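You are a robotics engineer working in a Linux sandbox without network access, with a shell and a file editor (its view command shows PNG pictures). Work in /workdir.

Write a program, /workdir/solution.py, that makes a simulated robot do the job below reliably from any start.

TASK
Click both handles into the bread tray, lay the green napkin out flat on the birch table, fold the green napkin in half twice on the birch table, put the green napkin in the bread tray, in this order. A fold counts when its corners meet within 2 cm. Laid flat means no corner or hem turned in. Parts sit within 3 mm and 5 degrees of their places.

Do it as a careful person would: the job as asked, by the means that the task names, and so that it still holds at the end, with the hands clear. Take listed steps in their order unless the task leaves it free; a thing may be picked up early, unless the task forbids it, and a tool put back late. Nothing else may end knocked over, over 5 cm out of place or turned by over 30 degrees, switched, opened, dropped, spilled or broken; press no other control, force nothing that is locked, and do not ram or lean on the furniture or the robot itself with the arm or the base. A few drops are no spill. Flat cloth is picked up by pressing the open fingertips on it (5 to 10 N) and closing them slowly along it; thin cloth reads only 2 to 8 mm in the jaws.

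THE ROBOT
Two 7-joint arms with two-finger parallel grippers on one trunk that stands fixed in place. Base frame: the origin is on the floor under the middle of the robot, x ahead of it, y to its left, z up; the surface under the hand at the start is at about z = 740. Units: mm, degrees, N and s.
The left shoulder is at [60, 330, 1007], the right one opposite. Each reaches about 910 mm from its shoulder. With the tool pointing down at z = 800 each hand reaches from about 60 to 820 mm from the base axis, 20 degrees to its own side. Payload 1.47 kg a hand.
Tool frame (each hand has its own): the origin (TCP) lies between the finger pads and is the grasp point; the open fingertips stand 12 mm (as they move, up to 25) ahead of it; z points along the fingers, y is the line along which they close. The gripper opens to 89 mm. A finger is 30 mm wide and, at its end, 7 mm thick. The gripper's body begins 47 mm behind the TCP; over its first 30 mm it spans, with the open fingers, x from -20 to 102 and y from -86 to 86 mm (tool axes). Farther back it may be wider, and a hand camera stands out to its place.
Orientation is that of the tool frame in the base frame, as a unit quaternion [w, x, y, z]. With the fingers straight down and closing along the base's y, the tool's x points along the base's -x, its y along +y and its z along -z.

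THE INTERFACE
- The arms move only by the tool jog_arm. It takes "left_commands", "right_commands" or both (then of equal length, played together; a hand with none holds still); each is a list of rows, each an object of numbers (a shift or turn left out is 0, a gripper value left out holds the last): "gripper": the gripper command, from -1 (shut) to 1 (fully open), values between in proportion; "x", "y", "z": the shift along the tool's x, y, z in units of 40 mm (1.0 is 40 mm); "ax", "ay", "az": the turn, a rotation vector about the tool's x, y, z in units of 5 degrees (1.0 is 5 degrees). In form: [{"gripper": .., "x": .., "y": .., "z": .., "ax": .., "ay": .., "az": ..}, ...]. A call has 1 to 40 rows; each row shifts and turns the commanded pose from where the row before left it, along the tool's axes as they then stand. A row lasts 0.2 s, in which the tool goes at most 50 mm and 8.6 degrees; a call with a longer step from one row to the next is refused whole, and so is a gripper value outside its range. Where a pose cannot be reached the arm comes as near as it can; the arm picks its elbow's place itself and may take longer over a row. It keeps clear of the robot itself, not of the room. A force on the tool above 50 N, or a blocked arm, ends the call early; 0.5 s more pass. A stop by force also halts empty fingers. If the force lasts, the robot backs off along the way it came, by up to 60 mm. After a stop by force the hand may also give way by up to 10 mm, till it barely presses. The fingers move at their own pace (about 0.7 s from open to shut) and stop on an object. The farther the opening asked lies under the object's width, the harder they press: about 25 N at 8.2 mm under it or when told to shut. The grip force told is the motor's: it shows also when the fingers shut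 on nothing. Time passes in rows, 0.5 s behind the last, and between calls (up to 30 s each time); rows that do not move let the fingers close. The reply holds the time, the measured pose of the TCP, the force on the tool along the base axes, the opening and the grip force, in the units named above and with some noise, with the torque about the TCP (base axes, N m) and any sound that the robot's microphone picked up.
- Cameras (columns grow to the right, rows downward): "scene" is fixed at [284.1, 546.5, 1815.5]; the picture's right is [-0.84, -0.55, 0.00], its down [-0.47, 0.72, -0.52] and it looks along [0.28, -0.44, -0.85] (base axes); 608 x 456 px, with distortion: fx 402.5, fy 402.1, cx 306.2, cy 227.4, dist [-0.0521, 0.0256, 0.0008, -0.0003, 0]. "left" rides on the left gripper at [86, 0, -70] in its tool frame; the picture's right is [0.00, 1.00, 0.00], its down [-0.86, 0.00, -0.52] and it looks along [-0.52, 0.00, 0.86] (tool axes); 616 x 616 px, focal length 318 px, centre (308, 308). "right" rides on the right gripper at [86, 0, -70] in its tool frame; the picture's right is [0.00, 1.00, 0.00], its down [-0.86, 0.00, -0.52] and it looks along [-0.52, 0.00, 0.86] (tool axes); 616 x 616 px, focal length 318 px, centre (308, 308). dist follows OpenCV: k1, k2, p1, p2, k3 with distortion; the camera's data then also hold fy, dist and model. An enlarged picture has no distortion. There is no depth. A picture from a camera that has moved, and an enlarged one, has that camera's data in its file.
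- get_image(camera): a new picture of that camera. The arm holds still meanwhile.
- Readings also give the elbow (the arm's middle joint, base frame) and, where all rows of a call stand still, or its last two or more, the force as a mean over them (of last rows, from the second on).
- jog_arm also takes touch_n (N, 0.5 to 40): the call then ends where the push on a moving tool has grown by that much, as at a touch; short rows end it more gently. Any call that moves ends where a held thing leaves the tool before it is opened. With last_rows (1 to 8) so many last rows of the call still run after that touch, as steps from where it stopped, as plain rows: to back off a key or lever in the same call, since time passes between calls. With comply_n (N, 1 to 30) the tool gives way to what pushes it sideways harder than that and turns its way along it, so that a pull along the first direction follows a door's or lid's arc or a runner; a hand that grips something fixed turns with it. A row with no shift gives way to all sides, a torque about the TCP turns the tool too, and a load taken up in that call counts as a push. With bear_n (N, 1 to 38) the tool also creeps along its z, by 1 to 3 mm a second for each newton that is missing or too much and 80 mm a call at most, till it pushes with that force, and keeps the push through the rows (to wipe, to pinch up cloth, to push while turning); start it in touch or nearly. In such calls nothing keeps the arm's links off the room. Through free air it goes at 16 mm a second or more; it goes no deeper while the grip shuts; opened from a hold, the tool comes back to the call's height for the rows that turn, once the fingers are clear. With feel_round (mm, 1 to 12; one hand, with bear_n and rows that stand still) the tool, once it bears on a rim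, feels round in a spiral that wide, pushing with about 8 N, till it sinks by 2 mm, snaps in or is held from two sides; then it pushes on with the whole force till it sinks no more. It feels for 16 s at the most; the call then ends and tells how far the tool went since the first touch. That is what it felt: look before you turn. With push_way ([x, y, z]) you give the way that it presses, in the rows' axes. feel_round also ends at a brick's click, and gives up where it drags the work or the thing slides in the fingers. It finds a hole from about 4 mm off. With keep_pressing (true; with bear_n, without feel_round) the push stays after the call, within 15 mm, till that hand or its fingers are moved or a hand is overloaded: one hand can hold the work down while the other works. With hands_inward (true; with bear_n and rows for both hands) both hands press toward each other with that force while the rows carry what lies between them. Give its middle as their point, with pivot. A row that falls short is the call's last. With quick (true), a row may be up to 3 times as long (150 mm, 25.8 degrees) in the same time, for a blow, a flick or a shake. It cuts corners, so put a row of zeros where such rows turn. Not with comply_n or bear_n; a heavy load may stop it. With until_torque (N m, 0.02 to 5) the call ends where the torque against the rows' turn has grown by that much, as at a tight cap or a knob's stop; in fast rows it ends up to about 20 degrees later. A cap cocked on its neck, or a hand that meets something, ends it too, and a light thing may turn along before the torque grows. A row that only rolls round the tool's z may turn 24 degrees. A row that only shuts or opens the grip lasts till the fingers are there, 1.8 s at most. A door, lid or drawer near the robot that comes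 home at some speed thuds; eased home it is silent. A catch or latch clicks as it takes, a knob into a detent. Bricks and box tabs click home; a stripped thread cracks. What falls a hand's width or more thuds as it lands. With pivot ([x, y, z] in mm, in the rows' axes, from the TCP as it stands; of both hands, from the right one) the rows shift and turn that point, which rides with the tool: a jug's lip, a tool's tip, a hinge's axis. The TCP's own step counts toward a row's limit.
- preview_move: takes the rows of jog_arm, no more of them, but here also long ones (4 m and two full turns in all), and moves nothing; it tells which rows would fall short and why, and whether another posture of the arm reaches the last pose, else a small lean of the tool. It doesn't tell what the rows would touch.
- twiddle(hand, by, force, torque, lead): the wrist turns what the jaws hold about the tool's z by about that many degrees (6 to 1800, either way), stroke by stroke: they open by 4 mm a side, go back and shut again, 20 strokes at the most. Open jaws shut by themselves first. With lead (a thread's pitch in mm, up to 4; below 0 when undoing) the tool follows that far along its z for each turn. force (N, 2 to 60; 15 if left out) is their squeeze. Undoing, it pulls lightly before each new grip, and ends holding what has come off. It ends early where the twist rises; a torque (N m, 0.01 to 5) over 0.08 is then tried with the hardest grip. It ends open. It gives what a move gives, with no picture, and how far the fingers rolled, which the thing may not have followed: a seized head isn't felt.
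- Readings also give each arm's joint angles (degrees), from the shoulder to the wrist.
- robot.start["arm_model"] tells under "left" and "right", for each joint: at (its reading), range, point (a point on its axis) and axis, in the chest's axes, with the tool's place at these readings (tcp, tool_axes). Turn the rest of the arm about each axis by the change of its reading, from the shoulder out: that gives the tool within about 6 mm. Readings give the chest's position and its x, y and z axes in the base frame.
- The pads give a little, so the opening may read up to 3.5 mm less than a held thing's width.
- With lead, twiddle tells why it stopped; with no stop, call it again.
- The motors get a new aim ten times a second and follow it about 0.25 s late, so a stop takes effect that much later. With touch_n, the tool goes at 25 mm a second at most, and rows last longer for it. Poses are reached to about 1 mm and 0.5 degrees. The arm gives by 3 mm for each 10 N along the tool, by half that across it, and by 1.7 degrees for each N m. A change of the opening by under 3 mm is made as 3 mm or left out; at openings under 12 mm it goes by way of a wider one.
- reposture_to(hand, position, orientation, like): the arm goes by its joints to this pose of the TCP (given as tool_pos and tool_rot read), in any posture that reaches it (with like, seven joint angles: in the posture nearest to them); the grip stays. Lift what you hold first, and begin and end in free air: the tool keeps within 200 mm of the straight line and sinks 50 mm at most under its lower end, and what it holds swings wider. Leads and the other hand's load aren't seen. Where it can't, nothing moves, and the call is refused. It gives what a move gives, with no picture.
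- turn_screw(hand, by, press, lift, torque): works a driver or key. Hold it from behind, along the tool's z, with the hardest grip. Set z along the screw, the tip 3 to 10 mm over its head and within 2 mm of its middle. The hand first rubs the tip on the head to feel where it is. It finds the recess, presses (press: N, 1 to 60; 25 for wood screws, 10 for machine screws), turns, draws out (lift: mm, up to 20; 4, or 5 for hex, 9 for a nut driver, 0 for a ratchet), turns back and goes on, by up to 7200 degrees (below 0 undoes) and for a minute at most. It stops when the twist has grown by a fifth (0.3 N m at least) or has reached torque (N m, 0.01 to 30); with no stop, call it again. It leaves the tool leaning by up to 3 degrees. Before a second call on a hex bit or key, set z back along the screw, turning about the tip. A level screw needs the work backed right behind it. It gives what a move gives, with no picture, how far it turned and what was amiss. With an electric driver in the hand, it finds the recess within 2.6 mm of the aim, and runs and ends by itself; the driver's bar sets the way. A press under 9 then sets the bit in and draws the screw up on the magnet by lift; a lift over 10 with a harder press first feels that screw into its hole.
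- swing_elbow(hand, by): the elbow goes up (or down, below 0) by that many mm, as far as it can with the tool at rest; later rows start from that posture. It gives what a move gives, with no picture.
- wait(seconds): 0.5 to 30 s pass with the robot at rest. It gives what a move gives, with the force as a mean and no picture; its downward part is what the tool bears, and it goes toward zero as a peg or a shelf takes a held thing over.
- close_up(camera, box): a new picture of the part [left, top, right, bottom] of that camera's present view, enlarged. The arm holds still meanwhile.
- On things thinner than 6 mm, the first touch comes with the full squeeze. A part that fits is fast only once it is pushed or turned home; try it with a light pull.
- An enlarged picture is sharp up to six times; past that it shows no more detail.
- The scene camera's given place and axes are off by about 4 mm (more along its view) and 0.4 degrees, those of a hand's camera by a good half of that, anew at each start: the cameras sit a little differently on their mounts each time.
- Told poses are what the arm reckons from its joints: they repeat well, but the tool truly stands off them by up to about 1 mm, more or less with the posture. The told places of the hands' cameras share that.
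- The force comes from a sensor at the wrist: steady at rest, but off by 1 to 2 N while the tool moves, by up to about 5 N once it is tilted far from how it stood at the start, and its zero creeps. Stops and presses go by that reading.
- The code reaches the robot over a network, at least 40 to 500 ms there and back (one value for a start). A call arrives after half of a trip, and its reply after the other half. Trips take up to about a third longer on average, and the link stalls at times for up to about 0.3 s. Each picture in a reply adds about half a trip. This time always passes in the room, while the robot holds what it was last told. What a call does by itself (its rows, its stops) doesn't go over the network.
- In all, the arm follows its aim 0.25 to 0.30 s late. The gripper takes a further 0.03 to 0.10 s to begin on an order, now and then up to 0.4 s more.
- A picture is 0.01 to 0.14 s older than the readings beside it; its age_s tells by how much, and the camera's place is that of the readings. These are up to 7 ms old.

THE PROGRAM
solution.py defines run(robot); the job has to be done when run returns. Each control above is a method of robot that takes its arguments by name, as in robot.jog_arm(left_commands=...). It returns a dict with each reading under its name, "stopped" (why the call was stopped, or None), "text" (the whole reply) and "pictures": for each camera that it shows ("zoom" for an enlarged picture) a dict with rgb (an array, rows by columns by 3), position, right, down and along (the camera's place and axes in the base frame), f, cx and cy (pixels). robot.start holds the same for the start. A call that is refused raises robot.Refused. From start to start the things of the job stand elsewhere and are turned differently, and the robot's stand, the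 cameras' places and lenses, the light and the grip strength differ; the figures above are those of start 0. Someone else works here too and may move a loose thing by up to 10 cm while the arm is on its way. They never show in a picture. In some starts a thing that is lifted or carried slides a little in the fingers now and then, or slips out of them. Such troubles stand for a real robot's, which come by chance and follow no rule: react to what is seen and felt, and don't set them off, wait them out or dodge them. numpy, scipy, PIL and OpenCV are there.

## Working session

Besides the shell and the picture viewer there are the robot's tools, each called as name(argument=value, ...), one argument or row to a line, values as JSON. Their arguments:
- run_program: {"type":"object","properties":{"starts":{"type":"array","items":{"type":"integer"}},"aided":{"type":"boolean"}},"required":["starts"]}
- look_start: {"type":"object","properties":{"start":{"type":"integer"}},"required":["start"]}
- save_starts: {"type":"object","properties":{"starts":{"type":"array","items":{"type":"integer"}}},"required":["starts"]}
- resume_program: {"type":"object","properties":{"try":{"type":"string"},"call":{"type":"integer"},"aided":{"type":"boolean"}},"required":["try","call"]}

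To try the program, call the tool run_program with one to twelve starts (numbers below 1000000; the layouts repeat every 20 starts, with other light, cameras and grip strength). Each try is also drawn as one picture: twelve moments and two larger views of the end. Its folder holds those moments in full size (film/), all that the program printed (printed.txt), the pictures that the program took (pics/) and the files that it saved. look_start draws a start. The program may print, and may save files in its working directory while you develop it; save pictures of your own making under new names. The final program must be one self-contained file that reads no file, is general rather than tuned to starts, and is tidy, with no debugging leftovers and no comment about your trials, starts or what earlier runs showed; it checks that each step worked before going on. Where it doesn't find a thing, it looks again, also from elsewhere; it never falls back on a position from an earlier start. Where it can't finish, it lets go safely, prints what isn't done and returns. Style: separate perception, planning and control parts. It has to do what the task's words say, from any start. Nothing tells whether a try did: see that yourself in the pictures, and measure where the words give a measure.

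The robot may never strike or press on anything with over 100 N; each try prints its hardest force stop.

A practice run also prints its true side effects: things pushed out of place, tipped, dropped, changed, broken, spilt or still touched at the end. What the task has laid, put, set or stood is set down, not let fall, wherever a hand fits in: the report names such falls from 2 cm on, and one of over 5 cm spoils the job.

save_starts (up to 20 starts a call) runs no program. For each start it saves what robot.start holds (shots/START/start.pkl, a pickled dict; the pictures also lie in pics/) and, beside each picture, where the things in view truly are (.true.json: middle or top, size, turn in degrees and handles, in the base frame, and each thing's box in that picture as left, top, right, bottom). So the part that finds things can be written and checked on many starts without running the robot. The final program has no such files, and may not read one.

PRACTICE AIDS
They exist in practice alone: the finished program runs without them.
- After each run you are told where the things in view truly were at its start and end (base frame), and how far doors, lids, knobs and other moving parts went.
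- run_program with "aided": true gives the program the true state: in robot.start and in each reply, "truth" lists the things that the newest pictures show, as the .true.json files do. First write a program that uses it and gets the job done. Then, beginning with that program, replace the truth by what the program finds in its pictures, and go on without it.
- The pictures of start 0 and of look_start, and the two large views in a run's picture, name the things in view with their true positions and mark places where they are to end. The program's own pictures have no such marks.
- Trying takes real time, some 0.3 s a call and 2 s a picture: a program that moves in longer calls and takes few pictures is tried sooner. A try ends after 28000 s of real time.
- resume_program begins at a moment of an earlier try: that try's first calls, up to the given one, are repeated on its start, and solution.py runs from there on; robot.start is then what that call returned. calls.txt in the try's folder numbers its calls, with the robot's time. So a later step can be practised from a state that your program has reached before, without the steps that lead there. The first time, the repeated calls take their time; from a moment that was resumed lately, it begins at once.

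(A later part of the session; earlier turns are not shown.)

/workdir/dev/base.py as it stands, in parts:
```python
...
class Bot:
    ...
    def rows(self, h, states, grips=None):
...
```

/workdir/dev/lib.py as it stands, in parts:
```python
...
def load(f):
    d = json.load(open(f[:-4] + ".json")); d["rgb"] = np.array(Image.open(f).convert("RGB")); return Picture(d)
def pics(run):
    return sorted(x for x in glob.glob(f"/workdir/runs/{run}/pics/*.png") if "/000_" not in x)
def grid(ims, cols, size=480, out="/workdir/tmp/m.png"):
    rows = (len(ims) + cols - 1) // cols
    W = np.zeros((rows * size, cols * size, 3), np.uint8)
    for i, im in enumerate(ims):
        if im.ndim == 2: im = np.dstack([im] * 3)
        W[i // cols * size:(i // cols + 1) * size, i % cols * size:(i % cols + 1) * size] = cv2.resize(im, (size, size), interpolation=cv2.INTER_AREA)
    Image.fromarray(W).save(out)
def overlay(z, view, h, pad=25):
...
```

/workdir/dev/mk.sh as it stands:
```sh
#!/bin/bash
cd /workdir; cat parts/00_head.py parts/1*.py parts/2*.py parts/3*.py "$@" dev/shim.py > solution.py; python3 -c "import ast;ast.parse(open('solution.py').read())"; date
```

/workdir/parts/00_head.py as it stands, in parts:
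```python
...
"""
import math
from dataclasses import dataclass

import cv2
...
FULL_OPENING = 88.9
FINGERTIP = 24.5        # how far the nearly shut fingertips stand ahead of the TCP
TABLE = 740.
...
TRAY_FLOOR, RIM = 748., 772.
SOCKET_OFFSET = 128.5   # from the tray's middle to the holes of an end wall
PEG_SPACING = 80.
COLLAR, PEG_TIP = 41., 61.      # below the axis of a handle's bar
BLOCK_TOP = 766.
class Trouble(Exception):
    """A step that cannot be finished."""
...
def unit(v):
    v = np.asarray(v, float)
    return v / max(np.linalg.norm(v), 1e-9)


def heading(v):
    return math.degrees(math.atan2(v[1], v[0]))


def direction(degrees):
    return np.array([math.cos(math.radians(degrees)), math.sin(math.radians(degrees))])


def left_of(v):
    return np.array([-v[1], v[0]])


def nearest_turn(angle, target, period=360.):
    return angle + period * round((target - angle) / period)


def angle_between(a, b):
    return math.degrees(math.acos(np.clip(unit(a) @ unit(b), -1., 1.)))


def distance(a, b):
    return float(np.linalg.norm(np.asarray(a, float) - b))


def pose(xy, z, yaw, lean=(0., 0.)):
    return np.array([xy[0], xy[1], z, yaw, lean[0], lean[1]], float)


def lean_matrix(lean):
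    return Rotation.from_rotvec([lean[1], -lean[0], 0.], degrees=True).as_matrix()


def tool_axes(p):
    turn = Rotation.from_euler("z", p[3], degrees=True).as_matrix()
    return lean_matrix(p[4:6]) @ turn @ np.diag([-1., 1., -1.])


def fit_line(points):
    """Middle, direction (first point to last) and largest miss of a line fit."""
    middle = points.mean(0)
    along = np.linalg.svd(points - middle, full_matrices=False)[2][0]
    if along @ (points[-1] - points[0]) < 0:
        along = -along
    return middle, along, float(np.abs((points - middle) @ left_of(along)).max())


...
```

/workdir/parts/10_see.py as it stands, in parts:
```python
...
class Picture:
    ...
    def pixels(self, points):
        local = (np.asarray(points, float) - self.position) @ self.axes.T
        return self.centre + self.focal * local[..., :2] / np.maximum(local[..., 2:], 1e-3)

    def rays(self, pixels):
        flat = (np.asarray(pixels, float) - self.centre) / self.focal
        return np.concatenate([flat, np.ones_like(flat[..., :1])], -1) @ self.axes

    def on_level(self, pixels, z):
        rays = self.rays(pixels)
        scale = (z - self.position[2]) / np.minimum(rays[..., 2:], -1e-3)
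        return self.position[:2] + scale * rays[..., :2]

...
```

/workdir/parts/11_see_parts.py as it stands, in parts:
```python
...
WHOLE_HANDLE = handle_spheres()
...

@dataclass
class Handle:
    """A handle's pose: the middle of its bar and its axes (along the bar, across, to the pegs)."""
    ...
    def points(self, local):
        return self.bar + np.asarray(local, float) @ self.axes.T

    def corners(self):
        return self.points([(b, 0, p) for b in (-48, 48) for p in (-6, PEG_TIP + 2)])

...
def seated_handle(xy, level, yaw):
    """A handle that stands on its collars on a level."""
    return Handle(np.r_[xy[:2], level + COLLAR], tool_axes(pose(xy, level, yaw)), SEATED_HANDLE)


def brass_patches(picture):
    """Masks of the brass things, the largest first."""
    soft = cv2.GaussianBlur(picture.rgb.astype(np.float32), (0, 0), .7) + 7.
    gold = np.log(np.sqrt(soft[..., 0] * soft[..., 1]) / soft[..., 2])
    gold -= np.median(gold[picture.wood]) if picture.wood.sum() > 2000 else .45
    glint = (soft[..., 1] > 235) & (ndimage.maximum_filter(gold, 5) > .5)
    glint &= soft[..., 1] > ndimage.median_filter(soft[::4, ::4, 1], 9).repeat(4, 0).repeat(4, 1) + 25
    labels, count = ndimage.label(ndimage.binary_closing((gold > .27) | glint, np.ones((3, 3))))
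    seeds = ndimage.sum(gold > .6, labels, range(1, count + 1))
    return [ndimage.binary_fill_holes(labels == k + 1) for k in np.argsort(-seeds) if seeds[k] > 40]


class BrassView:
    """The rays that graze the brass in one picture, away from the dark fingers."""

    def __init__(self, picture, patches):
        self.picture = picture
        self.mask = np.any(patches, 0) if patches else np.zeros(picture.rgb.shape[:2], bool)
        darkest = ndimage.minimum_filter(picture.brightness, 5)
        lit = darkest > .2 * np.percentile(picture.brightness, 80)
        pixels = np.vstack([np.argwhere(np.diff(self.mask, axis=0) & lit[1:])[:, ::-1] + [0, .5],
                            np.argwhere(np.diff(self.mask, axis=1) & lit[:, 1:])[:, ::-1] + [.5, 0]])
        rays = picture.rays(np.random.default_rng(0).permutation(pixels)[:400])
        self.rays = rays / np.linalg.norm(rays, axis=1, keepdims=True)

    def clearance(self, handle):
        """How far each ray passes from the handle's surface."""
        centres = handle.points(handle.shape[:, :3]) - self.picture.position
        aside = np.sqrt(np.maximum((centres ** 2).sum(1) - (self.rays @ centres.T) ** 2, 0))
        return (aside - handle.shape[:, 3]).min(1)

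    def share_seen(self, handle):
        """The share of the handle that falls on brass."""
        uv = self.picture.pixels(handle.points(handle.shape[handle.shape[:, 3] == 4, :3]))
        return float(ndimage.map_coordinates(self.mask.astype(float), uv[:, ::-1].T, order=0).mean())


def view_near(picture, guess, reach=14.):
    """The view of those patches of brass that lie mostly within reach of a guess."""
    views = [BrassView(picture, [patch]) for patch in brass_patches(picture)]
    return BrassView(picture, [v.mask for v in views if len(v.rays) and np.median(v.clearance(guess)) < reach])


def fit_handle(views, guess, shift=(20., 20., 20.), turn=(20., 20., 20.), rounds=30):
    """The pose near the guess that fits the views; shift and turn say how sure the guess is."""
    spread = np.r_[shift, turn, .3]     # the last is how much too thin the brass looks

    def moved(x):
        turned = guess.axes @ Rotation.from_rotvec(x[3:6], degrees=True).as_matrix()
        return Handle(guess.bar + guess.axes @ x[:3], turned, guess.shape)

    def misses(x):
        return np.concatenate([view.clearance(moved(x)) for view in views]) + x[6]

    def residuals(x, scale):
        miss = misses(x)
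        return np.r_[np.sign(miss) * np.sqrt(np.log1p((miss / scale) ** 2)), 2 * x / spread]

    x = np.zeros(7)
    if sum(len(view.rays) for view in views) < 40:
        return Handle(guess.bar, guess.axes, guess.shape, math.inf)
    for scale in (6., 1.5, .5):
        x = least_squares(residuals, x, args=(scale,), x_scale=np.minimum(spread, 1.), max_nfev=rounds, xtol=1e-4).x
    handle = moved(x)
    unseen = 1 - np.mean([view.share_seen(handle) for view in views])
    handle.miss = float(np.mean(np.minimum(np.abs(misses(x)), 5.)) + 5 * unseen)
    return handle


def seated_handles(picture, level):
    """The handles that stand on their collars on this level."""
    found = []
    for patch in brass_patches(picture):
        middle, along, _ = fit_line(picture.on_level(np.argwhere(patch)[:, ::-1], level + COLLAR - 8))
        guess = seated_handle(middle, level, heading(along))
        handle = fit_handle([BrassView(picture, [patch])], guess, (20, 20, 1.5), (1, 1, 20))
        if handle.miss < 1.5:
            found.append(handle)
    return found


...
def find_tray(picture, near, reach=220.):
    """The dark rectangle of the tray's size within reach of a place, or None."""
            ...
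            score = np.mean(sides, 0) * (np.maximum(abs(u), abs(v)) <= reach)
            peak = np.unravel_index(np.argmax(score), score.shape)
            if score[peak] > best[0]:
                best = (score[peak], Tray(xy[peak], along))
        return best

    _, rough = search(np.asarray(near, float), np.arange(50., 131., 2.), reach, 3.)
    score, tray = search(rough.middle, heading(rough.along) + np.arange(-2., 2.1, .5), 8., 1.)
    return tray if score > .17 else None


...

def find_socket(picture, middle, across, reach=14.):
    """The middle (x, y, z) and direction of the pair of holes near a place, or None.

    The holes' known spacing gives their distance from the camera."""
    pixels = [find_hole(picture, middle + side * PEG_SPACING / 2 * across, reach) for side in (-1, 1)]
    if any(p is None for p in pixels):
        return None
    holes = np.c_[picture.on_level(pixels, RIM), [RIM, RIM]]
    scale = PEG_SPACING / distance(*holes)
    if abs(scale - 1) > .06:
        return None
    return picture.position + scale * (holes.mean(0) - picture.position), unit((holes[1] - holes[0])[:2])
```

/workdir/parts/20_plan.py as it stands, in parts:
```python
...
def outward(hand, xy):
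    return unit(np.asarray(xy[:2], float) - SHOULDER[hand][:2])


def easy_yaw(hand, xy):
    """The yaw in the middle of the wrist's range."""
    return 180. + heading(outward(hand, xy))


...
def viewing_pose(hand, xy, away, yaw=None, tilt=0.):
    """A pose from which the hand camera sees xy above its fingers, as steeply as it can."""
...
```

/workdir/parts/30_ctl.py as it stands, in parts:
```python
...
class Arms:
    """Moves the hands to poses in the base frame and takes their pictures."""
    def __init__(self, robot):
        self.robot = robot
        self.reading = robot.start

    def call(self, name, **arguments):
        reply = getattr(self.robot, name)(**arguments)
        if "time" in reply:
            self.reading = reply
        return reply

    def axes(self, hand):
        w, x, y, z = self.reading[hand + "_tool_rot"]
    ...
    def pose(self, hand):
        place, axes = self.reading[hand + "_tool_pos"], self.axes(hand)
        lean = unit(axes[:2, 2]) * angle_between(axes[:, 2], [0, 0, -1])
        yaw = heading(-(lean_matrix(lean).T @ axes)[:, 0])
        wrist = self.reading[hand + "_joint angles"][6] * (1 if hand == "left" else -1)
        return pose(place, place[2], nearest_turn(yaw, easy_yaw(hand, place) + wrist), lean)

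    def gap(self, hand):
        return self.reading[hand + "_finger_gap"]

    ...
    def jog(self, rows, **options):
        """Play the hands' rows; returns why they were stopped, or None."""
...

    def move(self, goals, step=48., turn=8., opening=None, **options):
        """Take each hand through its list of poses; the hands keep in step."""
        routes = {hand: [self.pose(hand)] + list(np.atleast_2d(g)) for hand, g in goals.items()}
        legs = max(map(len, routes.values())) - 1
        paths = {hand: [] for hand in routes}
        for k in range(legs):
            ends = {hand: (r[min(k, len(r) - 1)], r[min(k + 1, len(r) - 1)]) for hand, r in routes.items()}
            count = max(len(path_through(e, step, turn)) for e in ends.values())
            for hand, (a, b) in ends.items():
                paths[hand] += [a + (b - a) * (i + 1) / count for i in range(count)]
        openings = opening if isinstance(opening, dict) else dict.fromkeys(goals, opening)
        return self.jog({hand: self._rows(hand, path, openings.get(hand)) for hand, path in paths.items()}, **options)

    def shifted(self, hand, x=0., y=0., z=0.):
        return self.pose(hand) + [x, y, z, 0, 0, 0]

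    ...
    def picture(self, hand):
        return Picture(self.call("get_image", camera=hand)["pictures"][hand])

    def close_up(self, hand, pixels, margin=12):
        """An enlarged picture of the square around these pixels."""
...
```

```bash
cd /workdir && python3 - <<'E'
s=open('parts/11_see_parts.py').read()
s=s.replace('''@dataclass
class Tray:''','''def held_handle(picture, tcp, axes):
    """The handle whose bar is in the fingers; it may have slid along them."""
    guesses = [Handle(tcp + slid * axes[:, 2], axes, WHOLE_HANDLE) for slid in (0., 8., 16.)]
    view = view_near(picture, guesses[1])
    return min((fit_handle([view], guess, (12, 3, 8), (10, 8, .6), scales=(2., .5)) for guess in guesses),
               key=lambda handle: handle.miss)


def loose_handle(views):
    """The pose of a handle that lies or stands in any way, from views of it alone."""
    spots = [(view.picture.position, unit(view.rays.mean(0))) for view in views]
    planes = [np.eye(3) - np.outer(ray, ray) for _, ray in spots]
    middle = np.linalg.solve(sum(planes), sum(plane @ eye for plane, (eye, _) in zip(planes, spots)))
    guesses = [tool_axes(pose(middle, 0, yaw, lean * direction(yaw + 90)))
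               for lean, yaws in ((90, range(0, 360, 30)), (0, range(0, 180, 30))) for yaw in yaws]
    fits = [fit_handle(views, Handle(middle - 20 * axes[:, 2], axes, WHOLE_HANDLE), (30, 30, 30), (60, 60, 60), 12)
            for axes in guesses]
    return fit_handle(views, min(fits, key=lambda handle: handle.miss))


@dataclass
class Tray:''')
s=s.replace("turn=(20., 20., 20.), rounds=30):","turn=(20., 20., 20.), rounds=30, scales=(6., 1.5, .5)):").replace("for scale in (6., 1.5, .5):","for scale in scales:")
a=s.index('def seated_handles'); b=s.index('def held_handle')
s=s[:a]+'''def seated_in(picture, patch, level):
    """The handle that the patch shows, if it stands on its collars on this level."""
    middle, along, _ = fit_line(picture.on_level(np.argwhere(patch)[:, ::-1], level + COLLAR - 8))
    guess = seated_handle(middle, level, heading(along))
    handle = fit_handle([BrassView(picture, [patch])], guess, (20, 20, 1.5), (1, 1, 20))
    return handle if handle.miss < .9 else None


'''+s[b:]
s=s.replace('''np.ones((3, 3))))
    seeds = ndimage.sum(gold > .6, labels, range(1, count + 1))
    return [ndimage.binary_fill_holes(labels == k + 1) for k in np.argsort(-seeds) if seeds[k] > 40]''','''np.ones((3, 3))))
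    seeds = ndimage.sum(gold > .6, labels, range(1, count + 1))
    return [ndimage.binary_fill_holes(labels == k + 1) for k in np.argsort(-seeds) if seeds[k] > 40]''')
s=s.replace("glint = (soft[..., 1] > 235) & (ndimage.maximum_filter(gold, 5) > .5)\n    glint &= soft[..., 1] > ndimage.median_filter(soft[::4, ::4, 1], 9).repeat(4, 0).repeat(4, 1) + 25\n",
 "glint = cv2.morphologyEx(soft[..., 1], cv2.MORPH_TOPHAT, np.ones((7, 7))) > 35\n    glint &= ndimage.maximum_filter(gold, 7) > .6\n    glint &= ndimage.binary_closing(gold > .27, np.ones((7, 7)))\n")
open('parts/11_see_parts.py','w').write(s)
E
cat > dev/t5.py <<'E'
exec(open('dev/lib.py').read())
import time
np.set_printoptions(precision=1,suppress=True,linewidth=200)
ims=[]
for s in range(12):
    f=pics(f'020_start{s}')
    T=json.load(open(f'shots/{s}/pics/000_scene.true.json'))['things']
    tr=T[0]; hs=[t for t in T if t['name']=='brass handle']
    p=load(f[0]); tray=find_tray(p,[400,-400]); H=[seated_in(p,pa,766) for pa in brass_patches(p)]
    print(s,'tray',tray and (tray.middle-tr['centre'][:2],round(heading(tray.along)-tr['yaw']-180,1)),[h and (h.bar-min(hs,key=lambda t:distance(t['centre'],h.bar))['centre']-[0,0,28],round(h.miss,2)) for h in H])
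    if s in (1,9):
        for k in (3,4):
            z=load(f[k]); d=json.load(open(f[k][:-4]+'.json'))
            A=tool_axes(pose([0,0],0,{1:(88.5,181.3),9:(95,174)}[s][k-3])); tcp=np.array({1:([564.9,-394.2,864.7],[366.2,-423.3,865.1]),9:([582,-409,865],[345.7,-415,865])}[s][k-3])
            h=held_handle(z,tcp,A); print('  held',A.T@(h.bar-tcp),h.tilt,h.miss)
E
python3 dev/t5.py
```

```text
0 tray (array([ 2.2, -4.5]), 0.0) [(array([ 0.5, -2.1,  0.1]), 0.23), (array([ 0.2, -2.4, -0.5]), 0.24)]
1 tray (array([  1.8, -13.2]), 0.5) [(array([-0.5, -0.8, -1. ]), 0.26), (array([-1. , -1.2, -0.7]), 0.31)]
  held [10.5  0.4 -9. ] 0.4558190466711867 0.43689408314073264
  held [ 1.6  1.  18.5] 0.6001752137015436 0.1972477162265124
2 tray (array([ 4. , -3.2]), 0.0) [(array([-2.1, -1.5, -2.4]), 0.29), (array([-2.2, -2.7, -2.5]), 0.31)]
3 tray (array([ 0.4, -1.8]), -0.5) [(array([-1.4, -1.6, -1. ]), 0.23), (array([-2. , -1.6, -1.5]), 0.22)]
4 tray (array([-7.,  2.]), 0.5) [(array([-2.4,  3. , -1. ]), 0.24), (array([-2.3,  1. , -1.2]), 0.22)]
5 tray (array([2.1, 2. ]), 1.0) [(array([0.9, 3.3, 0.3]), 0.13), (array([ 0.6,  3.9, -0. ]), 0.24)]
6 tray (array([ 5.4, -2. ]), -0.5) [(array([ 2.5, -1. , -0.5]), 0.26), (array([ 3.1, -1. , -1.4]), 0.26)]
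7 tray (array([  3. , -13.8]), 0.0) [(array([ 0. , -0.5, -1.7]), 0.25), None]
8 tray (array([3., 0.]), 0.0) [(array([-0.3,  1.5, -1.4]), 0.25), (array([-0.1,  0.3, -1.6]), 0.27)]
9 tray None [(array([-0.8,  0.2, -2.3]), 0.29), (array([-1.3, -1.2, -1.6]), 0.28)]
  held [-2.6  2.7  5.9] 1.0992211987357807 0.25947366145527334
  held [-2.8  3.5  7. ] 1.1740649051294705 0.2757028305425456
10 tray (array([-1.1, -4.3]), 0.5) [(array([-2.9, -0.9, -0.8]), 0.26), (array([-3.2, -0.8, -1.4]), 0.61)]
11 tray (array([2.7, 1.5]), 0.5) [(array([-0.3,  1.7, -1.1]), 0.32), None]
```

```bash
cd /workdir && cat > dev/t6.py <<'E'
exec(open('dev/lib.py').read())
ims=[]
for s in (7,11,10):
    p=load(pics(f'020_start{s}')[0]); P=brass_patches(p); print([x.sum() for x in P]); pa=P[1]
    m,al,_=fit_line(p.on_level(np.argwhere(pa)[:, ::-1], 799)); v=BrassView(p,[pa])
    h=fit_handle([v],seated_handle(m,766,heading(al)),(20,20,1.5),(1,1,20)); ims.append(overlay(p,v,h,8)); print(h.miss)
grid(ims,3,500)
E
python3 dev/t6.py
```

```text
[np.int64(844), np.int64(604)]
2.0061465430230006
[np.int64(920), np.int64(775)]
0.9663907781467276
[np.int64(1026), np.int64(885)]
0.6089098066060324
```

View /workdir/tmp/m.png

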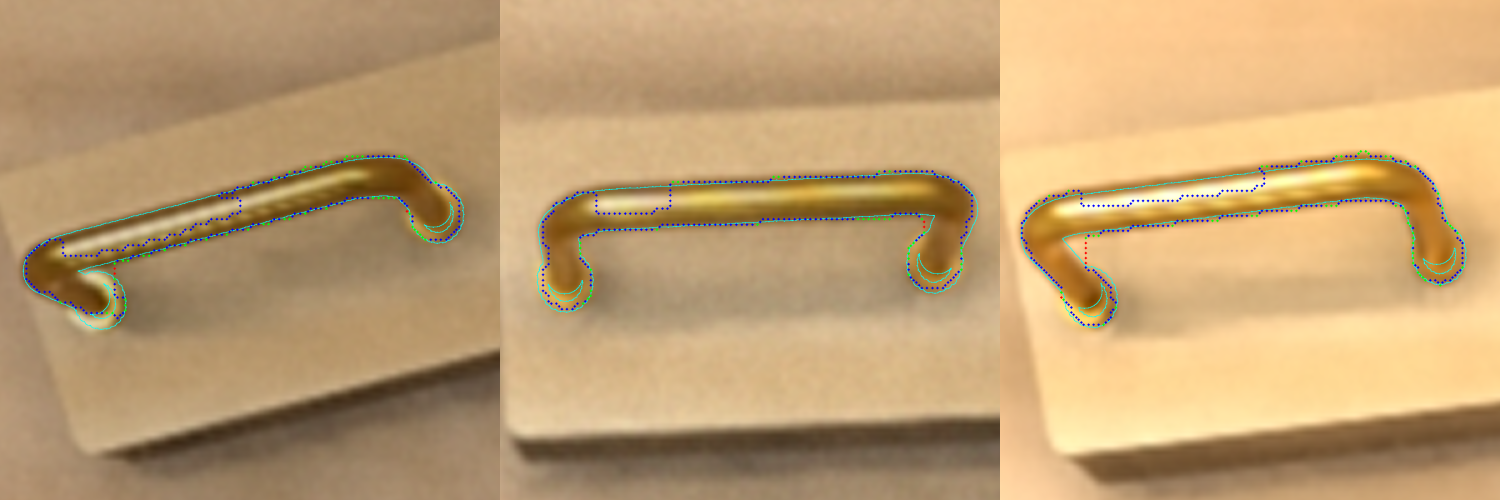

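```bash
cd /workdir && python3 - <<'E'
s=open('parts/11_see_parts.py').read()
a=s.index('    glint = cv2'); b=s.index('class BrassView')
s=s[:a]+'''    brass = ndimage.binary_closing(gold > .27, np.ones((3, 3)))
    labels, count = ndimage.label(ndimage.binary_dilation(brass, iterations=3))     # bridges the glints
    seeds = ndimage.sum(gold > .6, labels, range(1, count + 1))
    return [ndimage.binary_fill_holes(brass & (labels == k + 1)) for k in np.argsort(-seeds) if seeds[k] > 40]


'''+s[b:]
s=s.replace('''        uv = self.picture.pixels(handle.points(handle.shape[handle.shape[:, 3] == 4, :3]))
        return float(ndimage.map_coordinates(self.mask.astype(float), uv[:, ::-1].T, order=0).mean())
''','''        points = handle.points(handle.shape[handle.shape[:, 3] == 4, :3])
        gaps = ndimage.map_coordinates(self.gaps, self.picture.pixels(points)[:, ::-1].T, order=0, cval=1e3)
        return float(np.mean(gaps * distance(handle.bar, self.picture.position) / self.picture.focal < 3.))
''').replace('''        darkest = ''','''        self.gaps = cv2.distanceTransform((~self.mask).astype(np.uint8), cv2.DIST_L2, 3)
        darkest = ''').replace('''    handle.miss = float(np.mean(np.minimum(np.abs(misses(x)), 5.)) + 5 * unseen)
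''','''    miss = np.clip(misses(x), -5., 5.)
    handle.miss = float(np.mean(np.maximum(miss, -miss / 3)) + 5 * unseen)
''').replace("score > .17 else","score > .11 else").replace("handle.miss < .9 else","handle.miss < .8 else")
s=s.replace('''def find_socket(picture, middle, across, reach=14.):''','''def find_socket(picture, middle, across, reach=24.):''')
open('parts/11_see_parts.py','w').write(s)

s=open('parts/30_ctl.py').read()
s=s.replace('''        self.reading = robot.start

''','''        self.reading = robot.start
        self.clicks = 0

''').replace('''            self.reading = reply
        return reply
''','''            self.reading = reply
        self.clicks += len(re.findall(r"heard:.*(?:snap|click)", reply["text"]))
        return reply
''').replace('''    def move(self, goals, step=48., turn=8., opening=None, **options):
        """Take each hand through its list of poses; the hands keep in step."""''','''    def move(self, goals, step=48., turn=8., opening=None, rest=0, **options):
        """Take each hand through its list of poses, in step, and stay there for some rows."""''').replace('''        openings = opening if''','''        paths = {hand: path + path[-1:] * rest for hand, path in paths.items()}
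        openings = opening if''').replace('''    def gap(self, hand):''','''    def place(self, hand):
        return np.array(self.reading[hand + "_tool_pos"], float)

    def gap(self, hand):''')
open('parts/30_ctl.py','w').write(s)
s=open('parts/00_head.py').read().replace("import math\n","import math\nimport re\n")
s=s.replace('''def fit_line(''','''def pose_of(place, axes, near_yaw):
    """The pose with these tool axes, its yaw as near as can be to a given one."""
    lean = unit(axes[:2, 2]) * angle_between(axes[:, 2], [0, 0, -1])
    yaw = heading(-(lean_matrix(lean).T @ axes)[:, 0])
    return pose(place, place[2], nearest_turn(yaw, near_yaw), lean)


def fit_line(''')
open('parts/00_head.py','w').write(s)
s=open('parts/30_ctl.py').read()
a=s.index('        place, axes = self.reading[hand + "_tool_pos"]'); b=s.index('    def place(')
s=s[:a]+'''        wrist = self.reading[hand + "_joint angles"][6] * (1 if hand == "left" else -1)
        return pose_of(self.place(hand), self.axes(hand), easy_yaw(hand, self.place(hand)) + wrist)

'''+s[b:]
open('parts/30_ctl.py','w').write(s)
E
cat >> parts/20_plan.py <<'E'
def bar_grip(handle, near_yaw, depth=2.):
    """The pose that grips the middle of a handle's bar from its back."""
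    options = [pose_of(handle.bar + depth * handle.axes[:, 2], handle.axes * [side, side, 1], near_yaw)
               for side in (1, -1)]
    return min(options, key=lambda p: abs(p[3] - near_yaw))


def backed_off(p, by):
    """The pose drawn back along its fingers."""
    return np.r_[p[:3] - by * tool_axes(p)[:, 2], p[3:]]


def seating_pose(tcp, axes, handle, middle, across, near_yaw):
    """The tool's pose at which the held handle stands on its collars over a pair of holes."""
    goal = seated_handle(middle, middle[2], heading(across))
    if goal.axes[:, 0] @ handle.axes[:, 0] < 0:
        goal.axes = goal.axes * [-1, -1, 1]
    turn = goal.axes @ handle.axes.T
    return pose_of(goal.bar + turn @ (tcp - handle.bar), turn @ axes, near_yaw)


def lying_grips(handle):
    """Places on a lying handle for the fingertips, each with the line along which they close."""
    legs = [(handle.points([side * PEG_SPACING / 2, 0, 24]), handle.axes[:2, 0]) for side in (1, -1)]
    return [(handle.bar, handle.axes[:2, 2])] + legs


E
cat > parts/40_handles.py <<'E'
# ----------------------------------------------------------------- the job

PARK = {"right": pose([380, -330], 1020, 190), "left": pose([380, 380], 1020, 170)}
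TRAY_VIEWS = [(480., -410.), (430., -520.), (430., -280.), (520., -680.), (560., -120.), (680., -410.)]


class HandleJob:
    """Takes each handle from the block, or from where it fell, and clicks it into the tray."""

    hand = "right"

    def __init__(self, arms):
        self.arms = arms
        self.tray = None
        self.open_ends = [-1, 1]

    def run(self):
        for _ in range(10):
            if self.fetch() and self.insert(self.open_ends[0]):
                self.open_ends.pop(0)
            if not self.open_ends:
                return
        raise Trouble("the handles are not both clicked into the tray")

    def overview(self, xy, opening=None):
        self.arms.move({self.hand: viewing_pose(self.hand, xy, 460., 180.)}, opening=opening)
        picture = self.arms.picture(self.hand)
        self.tray = find_tray(picture, xy) or self.tray
        return picture

    def holds(self, hand):
        return 3. < self.arms.gap(hand) < 14.

    def is_fitted(self, picture, patch):
        middle = picture.on_level(np.argwhere(patch)[:, ::-1], RIM + 30).mean(0)
        ends = [end for end in (-1, 1) if end not in self.open_ends]
        return any(distance(middle, self.tray.socket(end)) < 30 for end in ends)

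    def fetch(self):
        """Get a handle into the fingers, pegs down."""
        for xy in TRAY_VIEWS:
            picture = self.overview(xy, FULL_OPENING)
            patches = [p for p in brass_patches(picture) if self.tray and not self.is_fitted(picture, p)]
            standing = [seated_in(picture, patch, BLOCK_TOP) for patch in patches]
            for patch, handle in zip(patches, standing):
                if handle is None and patch.sum() > 250:
                    return self.fetch_loose(picture.on_level(np.argwhere(patch)[:, ::-1], TABLE + 15).mean(0))
            if any(standing):
                return self.fetch_standing(min(filter(None, standing), key=lambda handle: handle.bar[1]))
        raise Trouble("the tray or a handle is nowhere to be seen")

    def fetch_standing(self, handle):
        arms, hand = self.arms, self.hand
        grip = bar_grip(handle, easy_yaw(hand, handle.bar) - 60)
        aside = np.r_[35 * left_of(direction(grip[3])), 75, 0, 0, 0]
        arms.move({hand: grip + aside}, opening=60)
        picture = arms.picture(hand)
        handle = fit_handle([view_near(picture, handle)], handle, (20, 20, 3), (2, 2, 10))
        print("standing", handle.bar, handle.miss)
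        return handle.miss < .8 and self.draw_out(bar_grip(seated_handle(handle.bar, BLOCK_TOP, heading(handle.axes[:, 0])), grip[3]))

    def draw_out(self, grip):
        """Grip an upright handle and lift it till its pegs are clear."""
        arms, hand = self.arms, self.hand
        arms.move({hand: backed_off(grip, 40)}, opening=30)
        if arms.move({hand: grip}, step=10, rest=1, touch_n=8):
            arms.move({hand: backed_off(grip, 70)})
            return False
        arms.grip([hand], [0, 0])
        arms.move({hand: backed_off(grip, 28)}, step=10)
        clear = pose(grip, max(arms.pose(hand)[2], RIM + PEG_TIP + 20), grip[3])
        arms.move({hand: clear}, step=20)
        return self.holds(hand)

    def insert(self, end):
        """Carry the held handle to an end wall, put its pegs in and press it home."""
        arms, hand = self.arms, self.hand
        nudges = [(0, 0), (0, 0), (1.2, 0), (-1.2, 0), (0, 1.2), (0, -1.2), (2.4, 0), (-2.4, 0)]
        for nudge in nudges:
            seat = self.aim_at_socket(end)
            if not self.holds(hand):
                return False
            if seat is None:
                continue
            seat[:2] += nudge
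            arms.move({hand: seat + [0, 0, 26, 0, 0, 0]}, step=20, rest=2)
            arms.move({hand: seat + [0, 0, 26, 0, 0, 0]}, rest=1)
            arms.move({hand: seat + [0, 0, 3, 0, 0, 0]}, step=3, touch_n=4)
            print("seat", seat, arms.pose(hand) - seat)
            if not self.holds(hand) or arms.pose(hand)[2] < seat[2] + 11:
                return self.press_home(seat)
            arms.move({hand: seat + [0, 0, 36, 0, 0, 0]}, step=15)
        raise Trouble("a handle does not go into the tray's holes")

    def aim_at_socket(self, end):
        """Look at the held handle and the holes together; gives the pose that seats it."""
        arms, hand = self.arms, self.hand
        across = -left_of(self.tray.along)
        beside = self.tray.socket(end) - 35 * end * self.tray.along - 12 * across
        height = max(RIM + PEG_TIP + 24, min(arms.pose(hand)[2], 890))
        look = pose(beside, height, nearest_turn(heading(across), 180, 180))
        arms.move({hand: [pose(arms.pose(hand), height, arms.pose(hand)[3]), look]}, step=36, rest=2)
        if not self.holds(hand):
            return None
        tcp, axes = arms.place(hand), arms.axes(hand)
        wide = arms.picture(hand)
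        holes = [[*(self.tray.socket(end) + side * 70 * across), RIM] for side in (1, -1)]
        picture = arms.close_up(hand, wide.pixels([*Handle(tcp, axes, WHOLE_HANDLE).corners(), *holes]), 25)
        handle, socket = held_handle(picture, tcp, axes), find_socket(picture, self.tray.socket(end), across)
        print("held", axes.T @ (handle.bar - tcp), handle.tilt, handle.miss, "socket", socket)
        if socket is None:
            self.overview(self.tray.middle + [90, 0])
            return None
        middle, across = socket
        self.tray = Tray(middle[:2] - end * SOCKET_OFFSET * left_of(across), left_of(across))
        if handle.miss > 1.:
            return None
        self.bar_in_tool = axes.T @ (handle.bar - tcp)
        return seating_pose(tcp, axes, handle, middle, across, look[3])

    def press_home(self, seat):
        """Let go, and push on the bar with the shut fingertips till the pegs snap in."""
        arms, hand = self.arms, self.hand
        bar = seat[:3] + tool_axes(seat) @ self.bar_in_tool
        clicks = arms.clicks
        arms.grip([hand], [24])
        for along in (0, 18, -18):
            top = pose(bar[:2] + along * direction(seat[3]), RIM + COLLAR + 4 + FINGERTIP, seat[3])
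            arms.move({hand: pose(arms.pose(hand), top[2] + 16, seat[3])}, step=20)
            arms.move({hand: top + [0, 0, 14, 0, 0, 0]}, opening=0, rest=2)
            arms.move({hand: top - [0, 0, 3, 0, 0, 0]}, step=4, touch_n=4)
            if abs(arms.pose(hand)[2] - top[2]) > 12:
                break
            for force in (18, 33):
                if arms.clicks == clicks:
                    arms.jog({hand: [{}] * 9}, bear_n=force)
            if arms.clicks > clicks:
                break
        arms.move({hand: arms.shifted(hand, z=50)}, step=20)
        return arms.clicks > clicks

    def survey_loose(self, hand, xy):
        """The pose of the handle that lies near a place, seen from two sides."""
        views = []
        for side in (-1, 1):
            self.arms.move({hand: viewing_pose(hand, xy + side * 50 * left_of(outward(hand, xy)), 250.)},
                           opening=FULL_OPENING)
            picture = self.arms.picture(hand)
            places = [(distance(picture.on_level(np.argwhere(patch)[:, ::-1], TABLE + 15).mean(0), xy), k, patch)
                      for k, patch in enumerate(brass_patches(picture)) if patch.sum() > 300]
            if not places or min(places)[0] > 70:
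                return None
            views.append(BrassView(picture, [min(places)[2]]))
        handle = loose_handle(views)
        print("loose", handle.bar, handle.axes[:, 2], handle.miss)
        return handle if handle.miss < 2.5 else None

    def fetch_loose(self, xy):
        """Pick up a fallen handle; the left hand turns it upright for the right one."""
        arms = self.arms
        handle = self.survey_loose(self.hand, xy)
        if handle is None:
            return False
        if handle.tilt < 35:
            return self.draw_out(bar_grip(handle, easy_yaw(self.hand, xy)))
        spot = np.array([440., max(self.tray.middle[1] + 270., -110.)])
        if distance(xy, spot) > 70 and not self.shift_lying(handle, spot):
            return False
        arms.move({self.hand: PARK[self.hand]})
        try:
            handle = self.survey_loose("left", spot)
            return handle is not None and self.hand_over(handle, spot)
        finally:
            arms.move({"left": arms.shifted("left", y=60, z=30)}, opening=40)
            arms.move({"left": PARK["left"]})

    def nip(self, hand, point, yaw):
        """Take a lying rod between the fingertips."""
        arms = self.arms
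        arms.move({hand: [pose(point, 900, yaw), pose(point, point[2] + 75, yaw)]}, opening=24)
        arms.move({hand: pose(point, point[2] + 10, yaw)}, step=4, touch_n=4)
        if arms.pose(hand)[2] < point[2] + FINGERTIP + 2:
            arms.grip([hand], [0, 0])
        arms.move({hand: pose(point, 860, yaw)}, step=15)
        return self.holds(hand)

    def shift_lying(self, handle, spot):
        """Lay a lying handle down where both hands reach it, its pegs to the left."""
        arms, hand = self.arms, self.hand
        turn = nearest_turn(90 - heading(handle.axes[:, 2]), 0)
        middle = (easy_yaw(hand, handle.bar) + easy_yaw(hand, spot) - turn) / 2
        for extra in (0, 180):
            for point, line in lying_grips(handle):
                yaw = nearest_turn(heading(line) + 90, middle, 180)
                yaw = nearest_turn(yaw + extra, easy_yaw(hand, point))
                if self.nip(hand, point, yaw):
                    end_yaw = np.clip(yaw + turn, easy_yaw(hand, spot) - 150, easy_yaw(hand, spot) + 150)
                    arms.move({hand: [pose(spot, 860, end_yaw), pose(spot, 800, end_yaw)]}, step=30)
                    arms.move({hand: pose(spot, 760, end_yaw)}, step=4, touch_n=3)
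                    arms.grip([hand], [26])
                    arms.move({hand: arms.shifted(hand, z=90)})
                    return True
        return False

    def hand_over(self, handle, spot):
        """The left hand lifts the handle by a leg and holds it upright for the right hand."""
        arms = self.arms
        yaw = nearest_turn(heading(handle.axes[:, 2]) + 180, easy_yaw("left", spot))
        point, _ = max(lying_grips(handle)[1:], key=lambda grip: (handle.bar - grip[0])[:2] @ left_of(direction(yaw)))
        if not self.nip("left", point, yaw):
            return False
        place, axes = arms.place("left"), arms.axes("left")
        local = Handle(axes.T @ (handle.bar - point + [0, 0, -20]), axes.T @ handle.axes, WHOLE_HANDLE)
        arms.move({"left": [pose(spot, 930, 270), pose(spot, 940, 270, (0, -90))]}, step=30, turn=6)
        place, axes = arms.place("left"), arms.axes("left")
        guess = Handle(place + axes @ local.bar, axes @ local.axes, WHOLE_HANDLE)
        above = pose(guess.bar[:2] + [0, -45], guess.bar[2] + 85, 180)
        arms.move({self.hand: [pose([380, -250], above[2], 180), above]}, opening=60)
        if not self.holds("left"):
            return False
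        handle = fit_handle([view_near(arms.picture(self.hand), guess, 20.)], guess, (10, 10, 10), (15, 15, 15))
        print("offered", guess.bar, handle.bar, handle.tilt, handle.miss)
        grip = bar_grip(handle, 180., -4.)
        arms.move({self.hand: backed_off(grip, 45)}, opening=26)
        arms.move({self.hand: grip}, step=8, rest=1, touch_n=5)
        arms.grip([self.hand], [0, 0])
        if not self.holds(self.hand):
            arms.move({self.hand: backed_off(grip, 60)}, opening=26)
            arms.move({self.hand: PARK[self.hand]})
            arms.move({"left": [pose(spot, 930, 270), pose(spot, 800, 270)]}, step=30, turn=6)
            arms.move({"left": pose(spot, 760, 270)}, step=4, touch_n=3)
            arms.grip(["left"], [26])
            arms.move({"left": arms.shifted("left", z=80)})
            return False
        arms.grip(["left"], [26])
        arms.move({"left": backed_off(arms.pose("left"), 50)}, step=20)
        return True


E
cat > dev/h2.py <<'E'
def run(robot):
    np.set_printoptions(precision=1, suppress=True, linewidth=200)
    arms = Arms(robot)
    job = HandleJob(arms)
    job.run()
    job.overview([450, -410], FULL_OPENING)
    print("! clicks", arms.clicks)
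E
python3 dev/t5.py | grep tray | cut -c1-200; dev/mk.sh parts/40_handles.py dev/h2.py
```

```text
0 tray (array([ 2.2, -4.5]), 0.0) [(array([ 0.3, -2.1,  0.4]), 0.14), (array([ 0.1, -2.4, -0.2]), 0.14)]
1 tray (array([  1.8, -13.2]), 0.5) [(array([-0.5, -0.8, -1. ]), 0.17), (array([-1.2, -1.6, -0. ]), 0.35)]
2 tray (array([ 4. , -3.2]), 0.0) [(array([-2. , -1.5, -2.5]), 0.16), (array([-2.2, -2.7, -2.4]), 0.17)]
3 tray (array([ 0.4, -1.8]), -0.5) [(array([-1.4, -1.6, -1. ]), 0.14), (array([-2.1, -1.7, -1.4]), 0.13)]
4 tray (array([-7.,  2.]), 0.5) [(array([-2.4,  3. , -1. ]), 0.15), (array([-2.3,  1. , -1.2]), 0.13)]
5 tray (array([2.1, 2. ]), 1.0) [(array([0.9, 3.3, 0.3]), 0.08), (array([ 0.6,  3.9, -0. ]), 0.17)]
6 tray (array([ 5.4, -2. ]), -0.5) [(array([ 2.5, -1. , -0.5]), 0.17), (array([ 3.1, -1. , -1.4]), 0.17)]
7 tray (array([  3. , -13.8]), 0.0) [(array([ 0. , -0.5, -1.7]), 0.17), (array([-0.7, -0.6, -1.4]), 0.33)]
8 tray (array([3., 0.]), 0.0) [(array([-0.3,  1.5, -1.4]), 0.16), (array([-0.1,  0.3, -1.5]), 0.17)]
9 tray (array([ 8.8, -6.9]), 0.5) [(array([-0.8,  0.2, -2.3]), 0.18), (array([-1.3, -1.2, -1.6]), 0.17)]
10 tray (array([-1.1, -4.3]), 0.5) [(array([-3. , -0.9, -0.6]), 0.21), (array([-3.4, -0.9, -0.8]), 0.28)]
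11 tray (array([2.7, 1.5]), 0.5) [(array([-0.3,  1.6, -1.2]), 0.21), (array([-0.4,  1.7, -1.8]), 0.24)]
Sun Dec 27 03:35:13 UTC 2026
```

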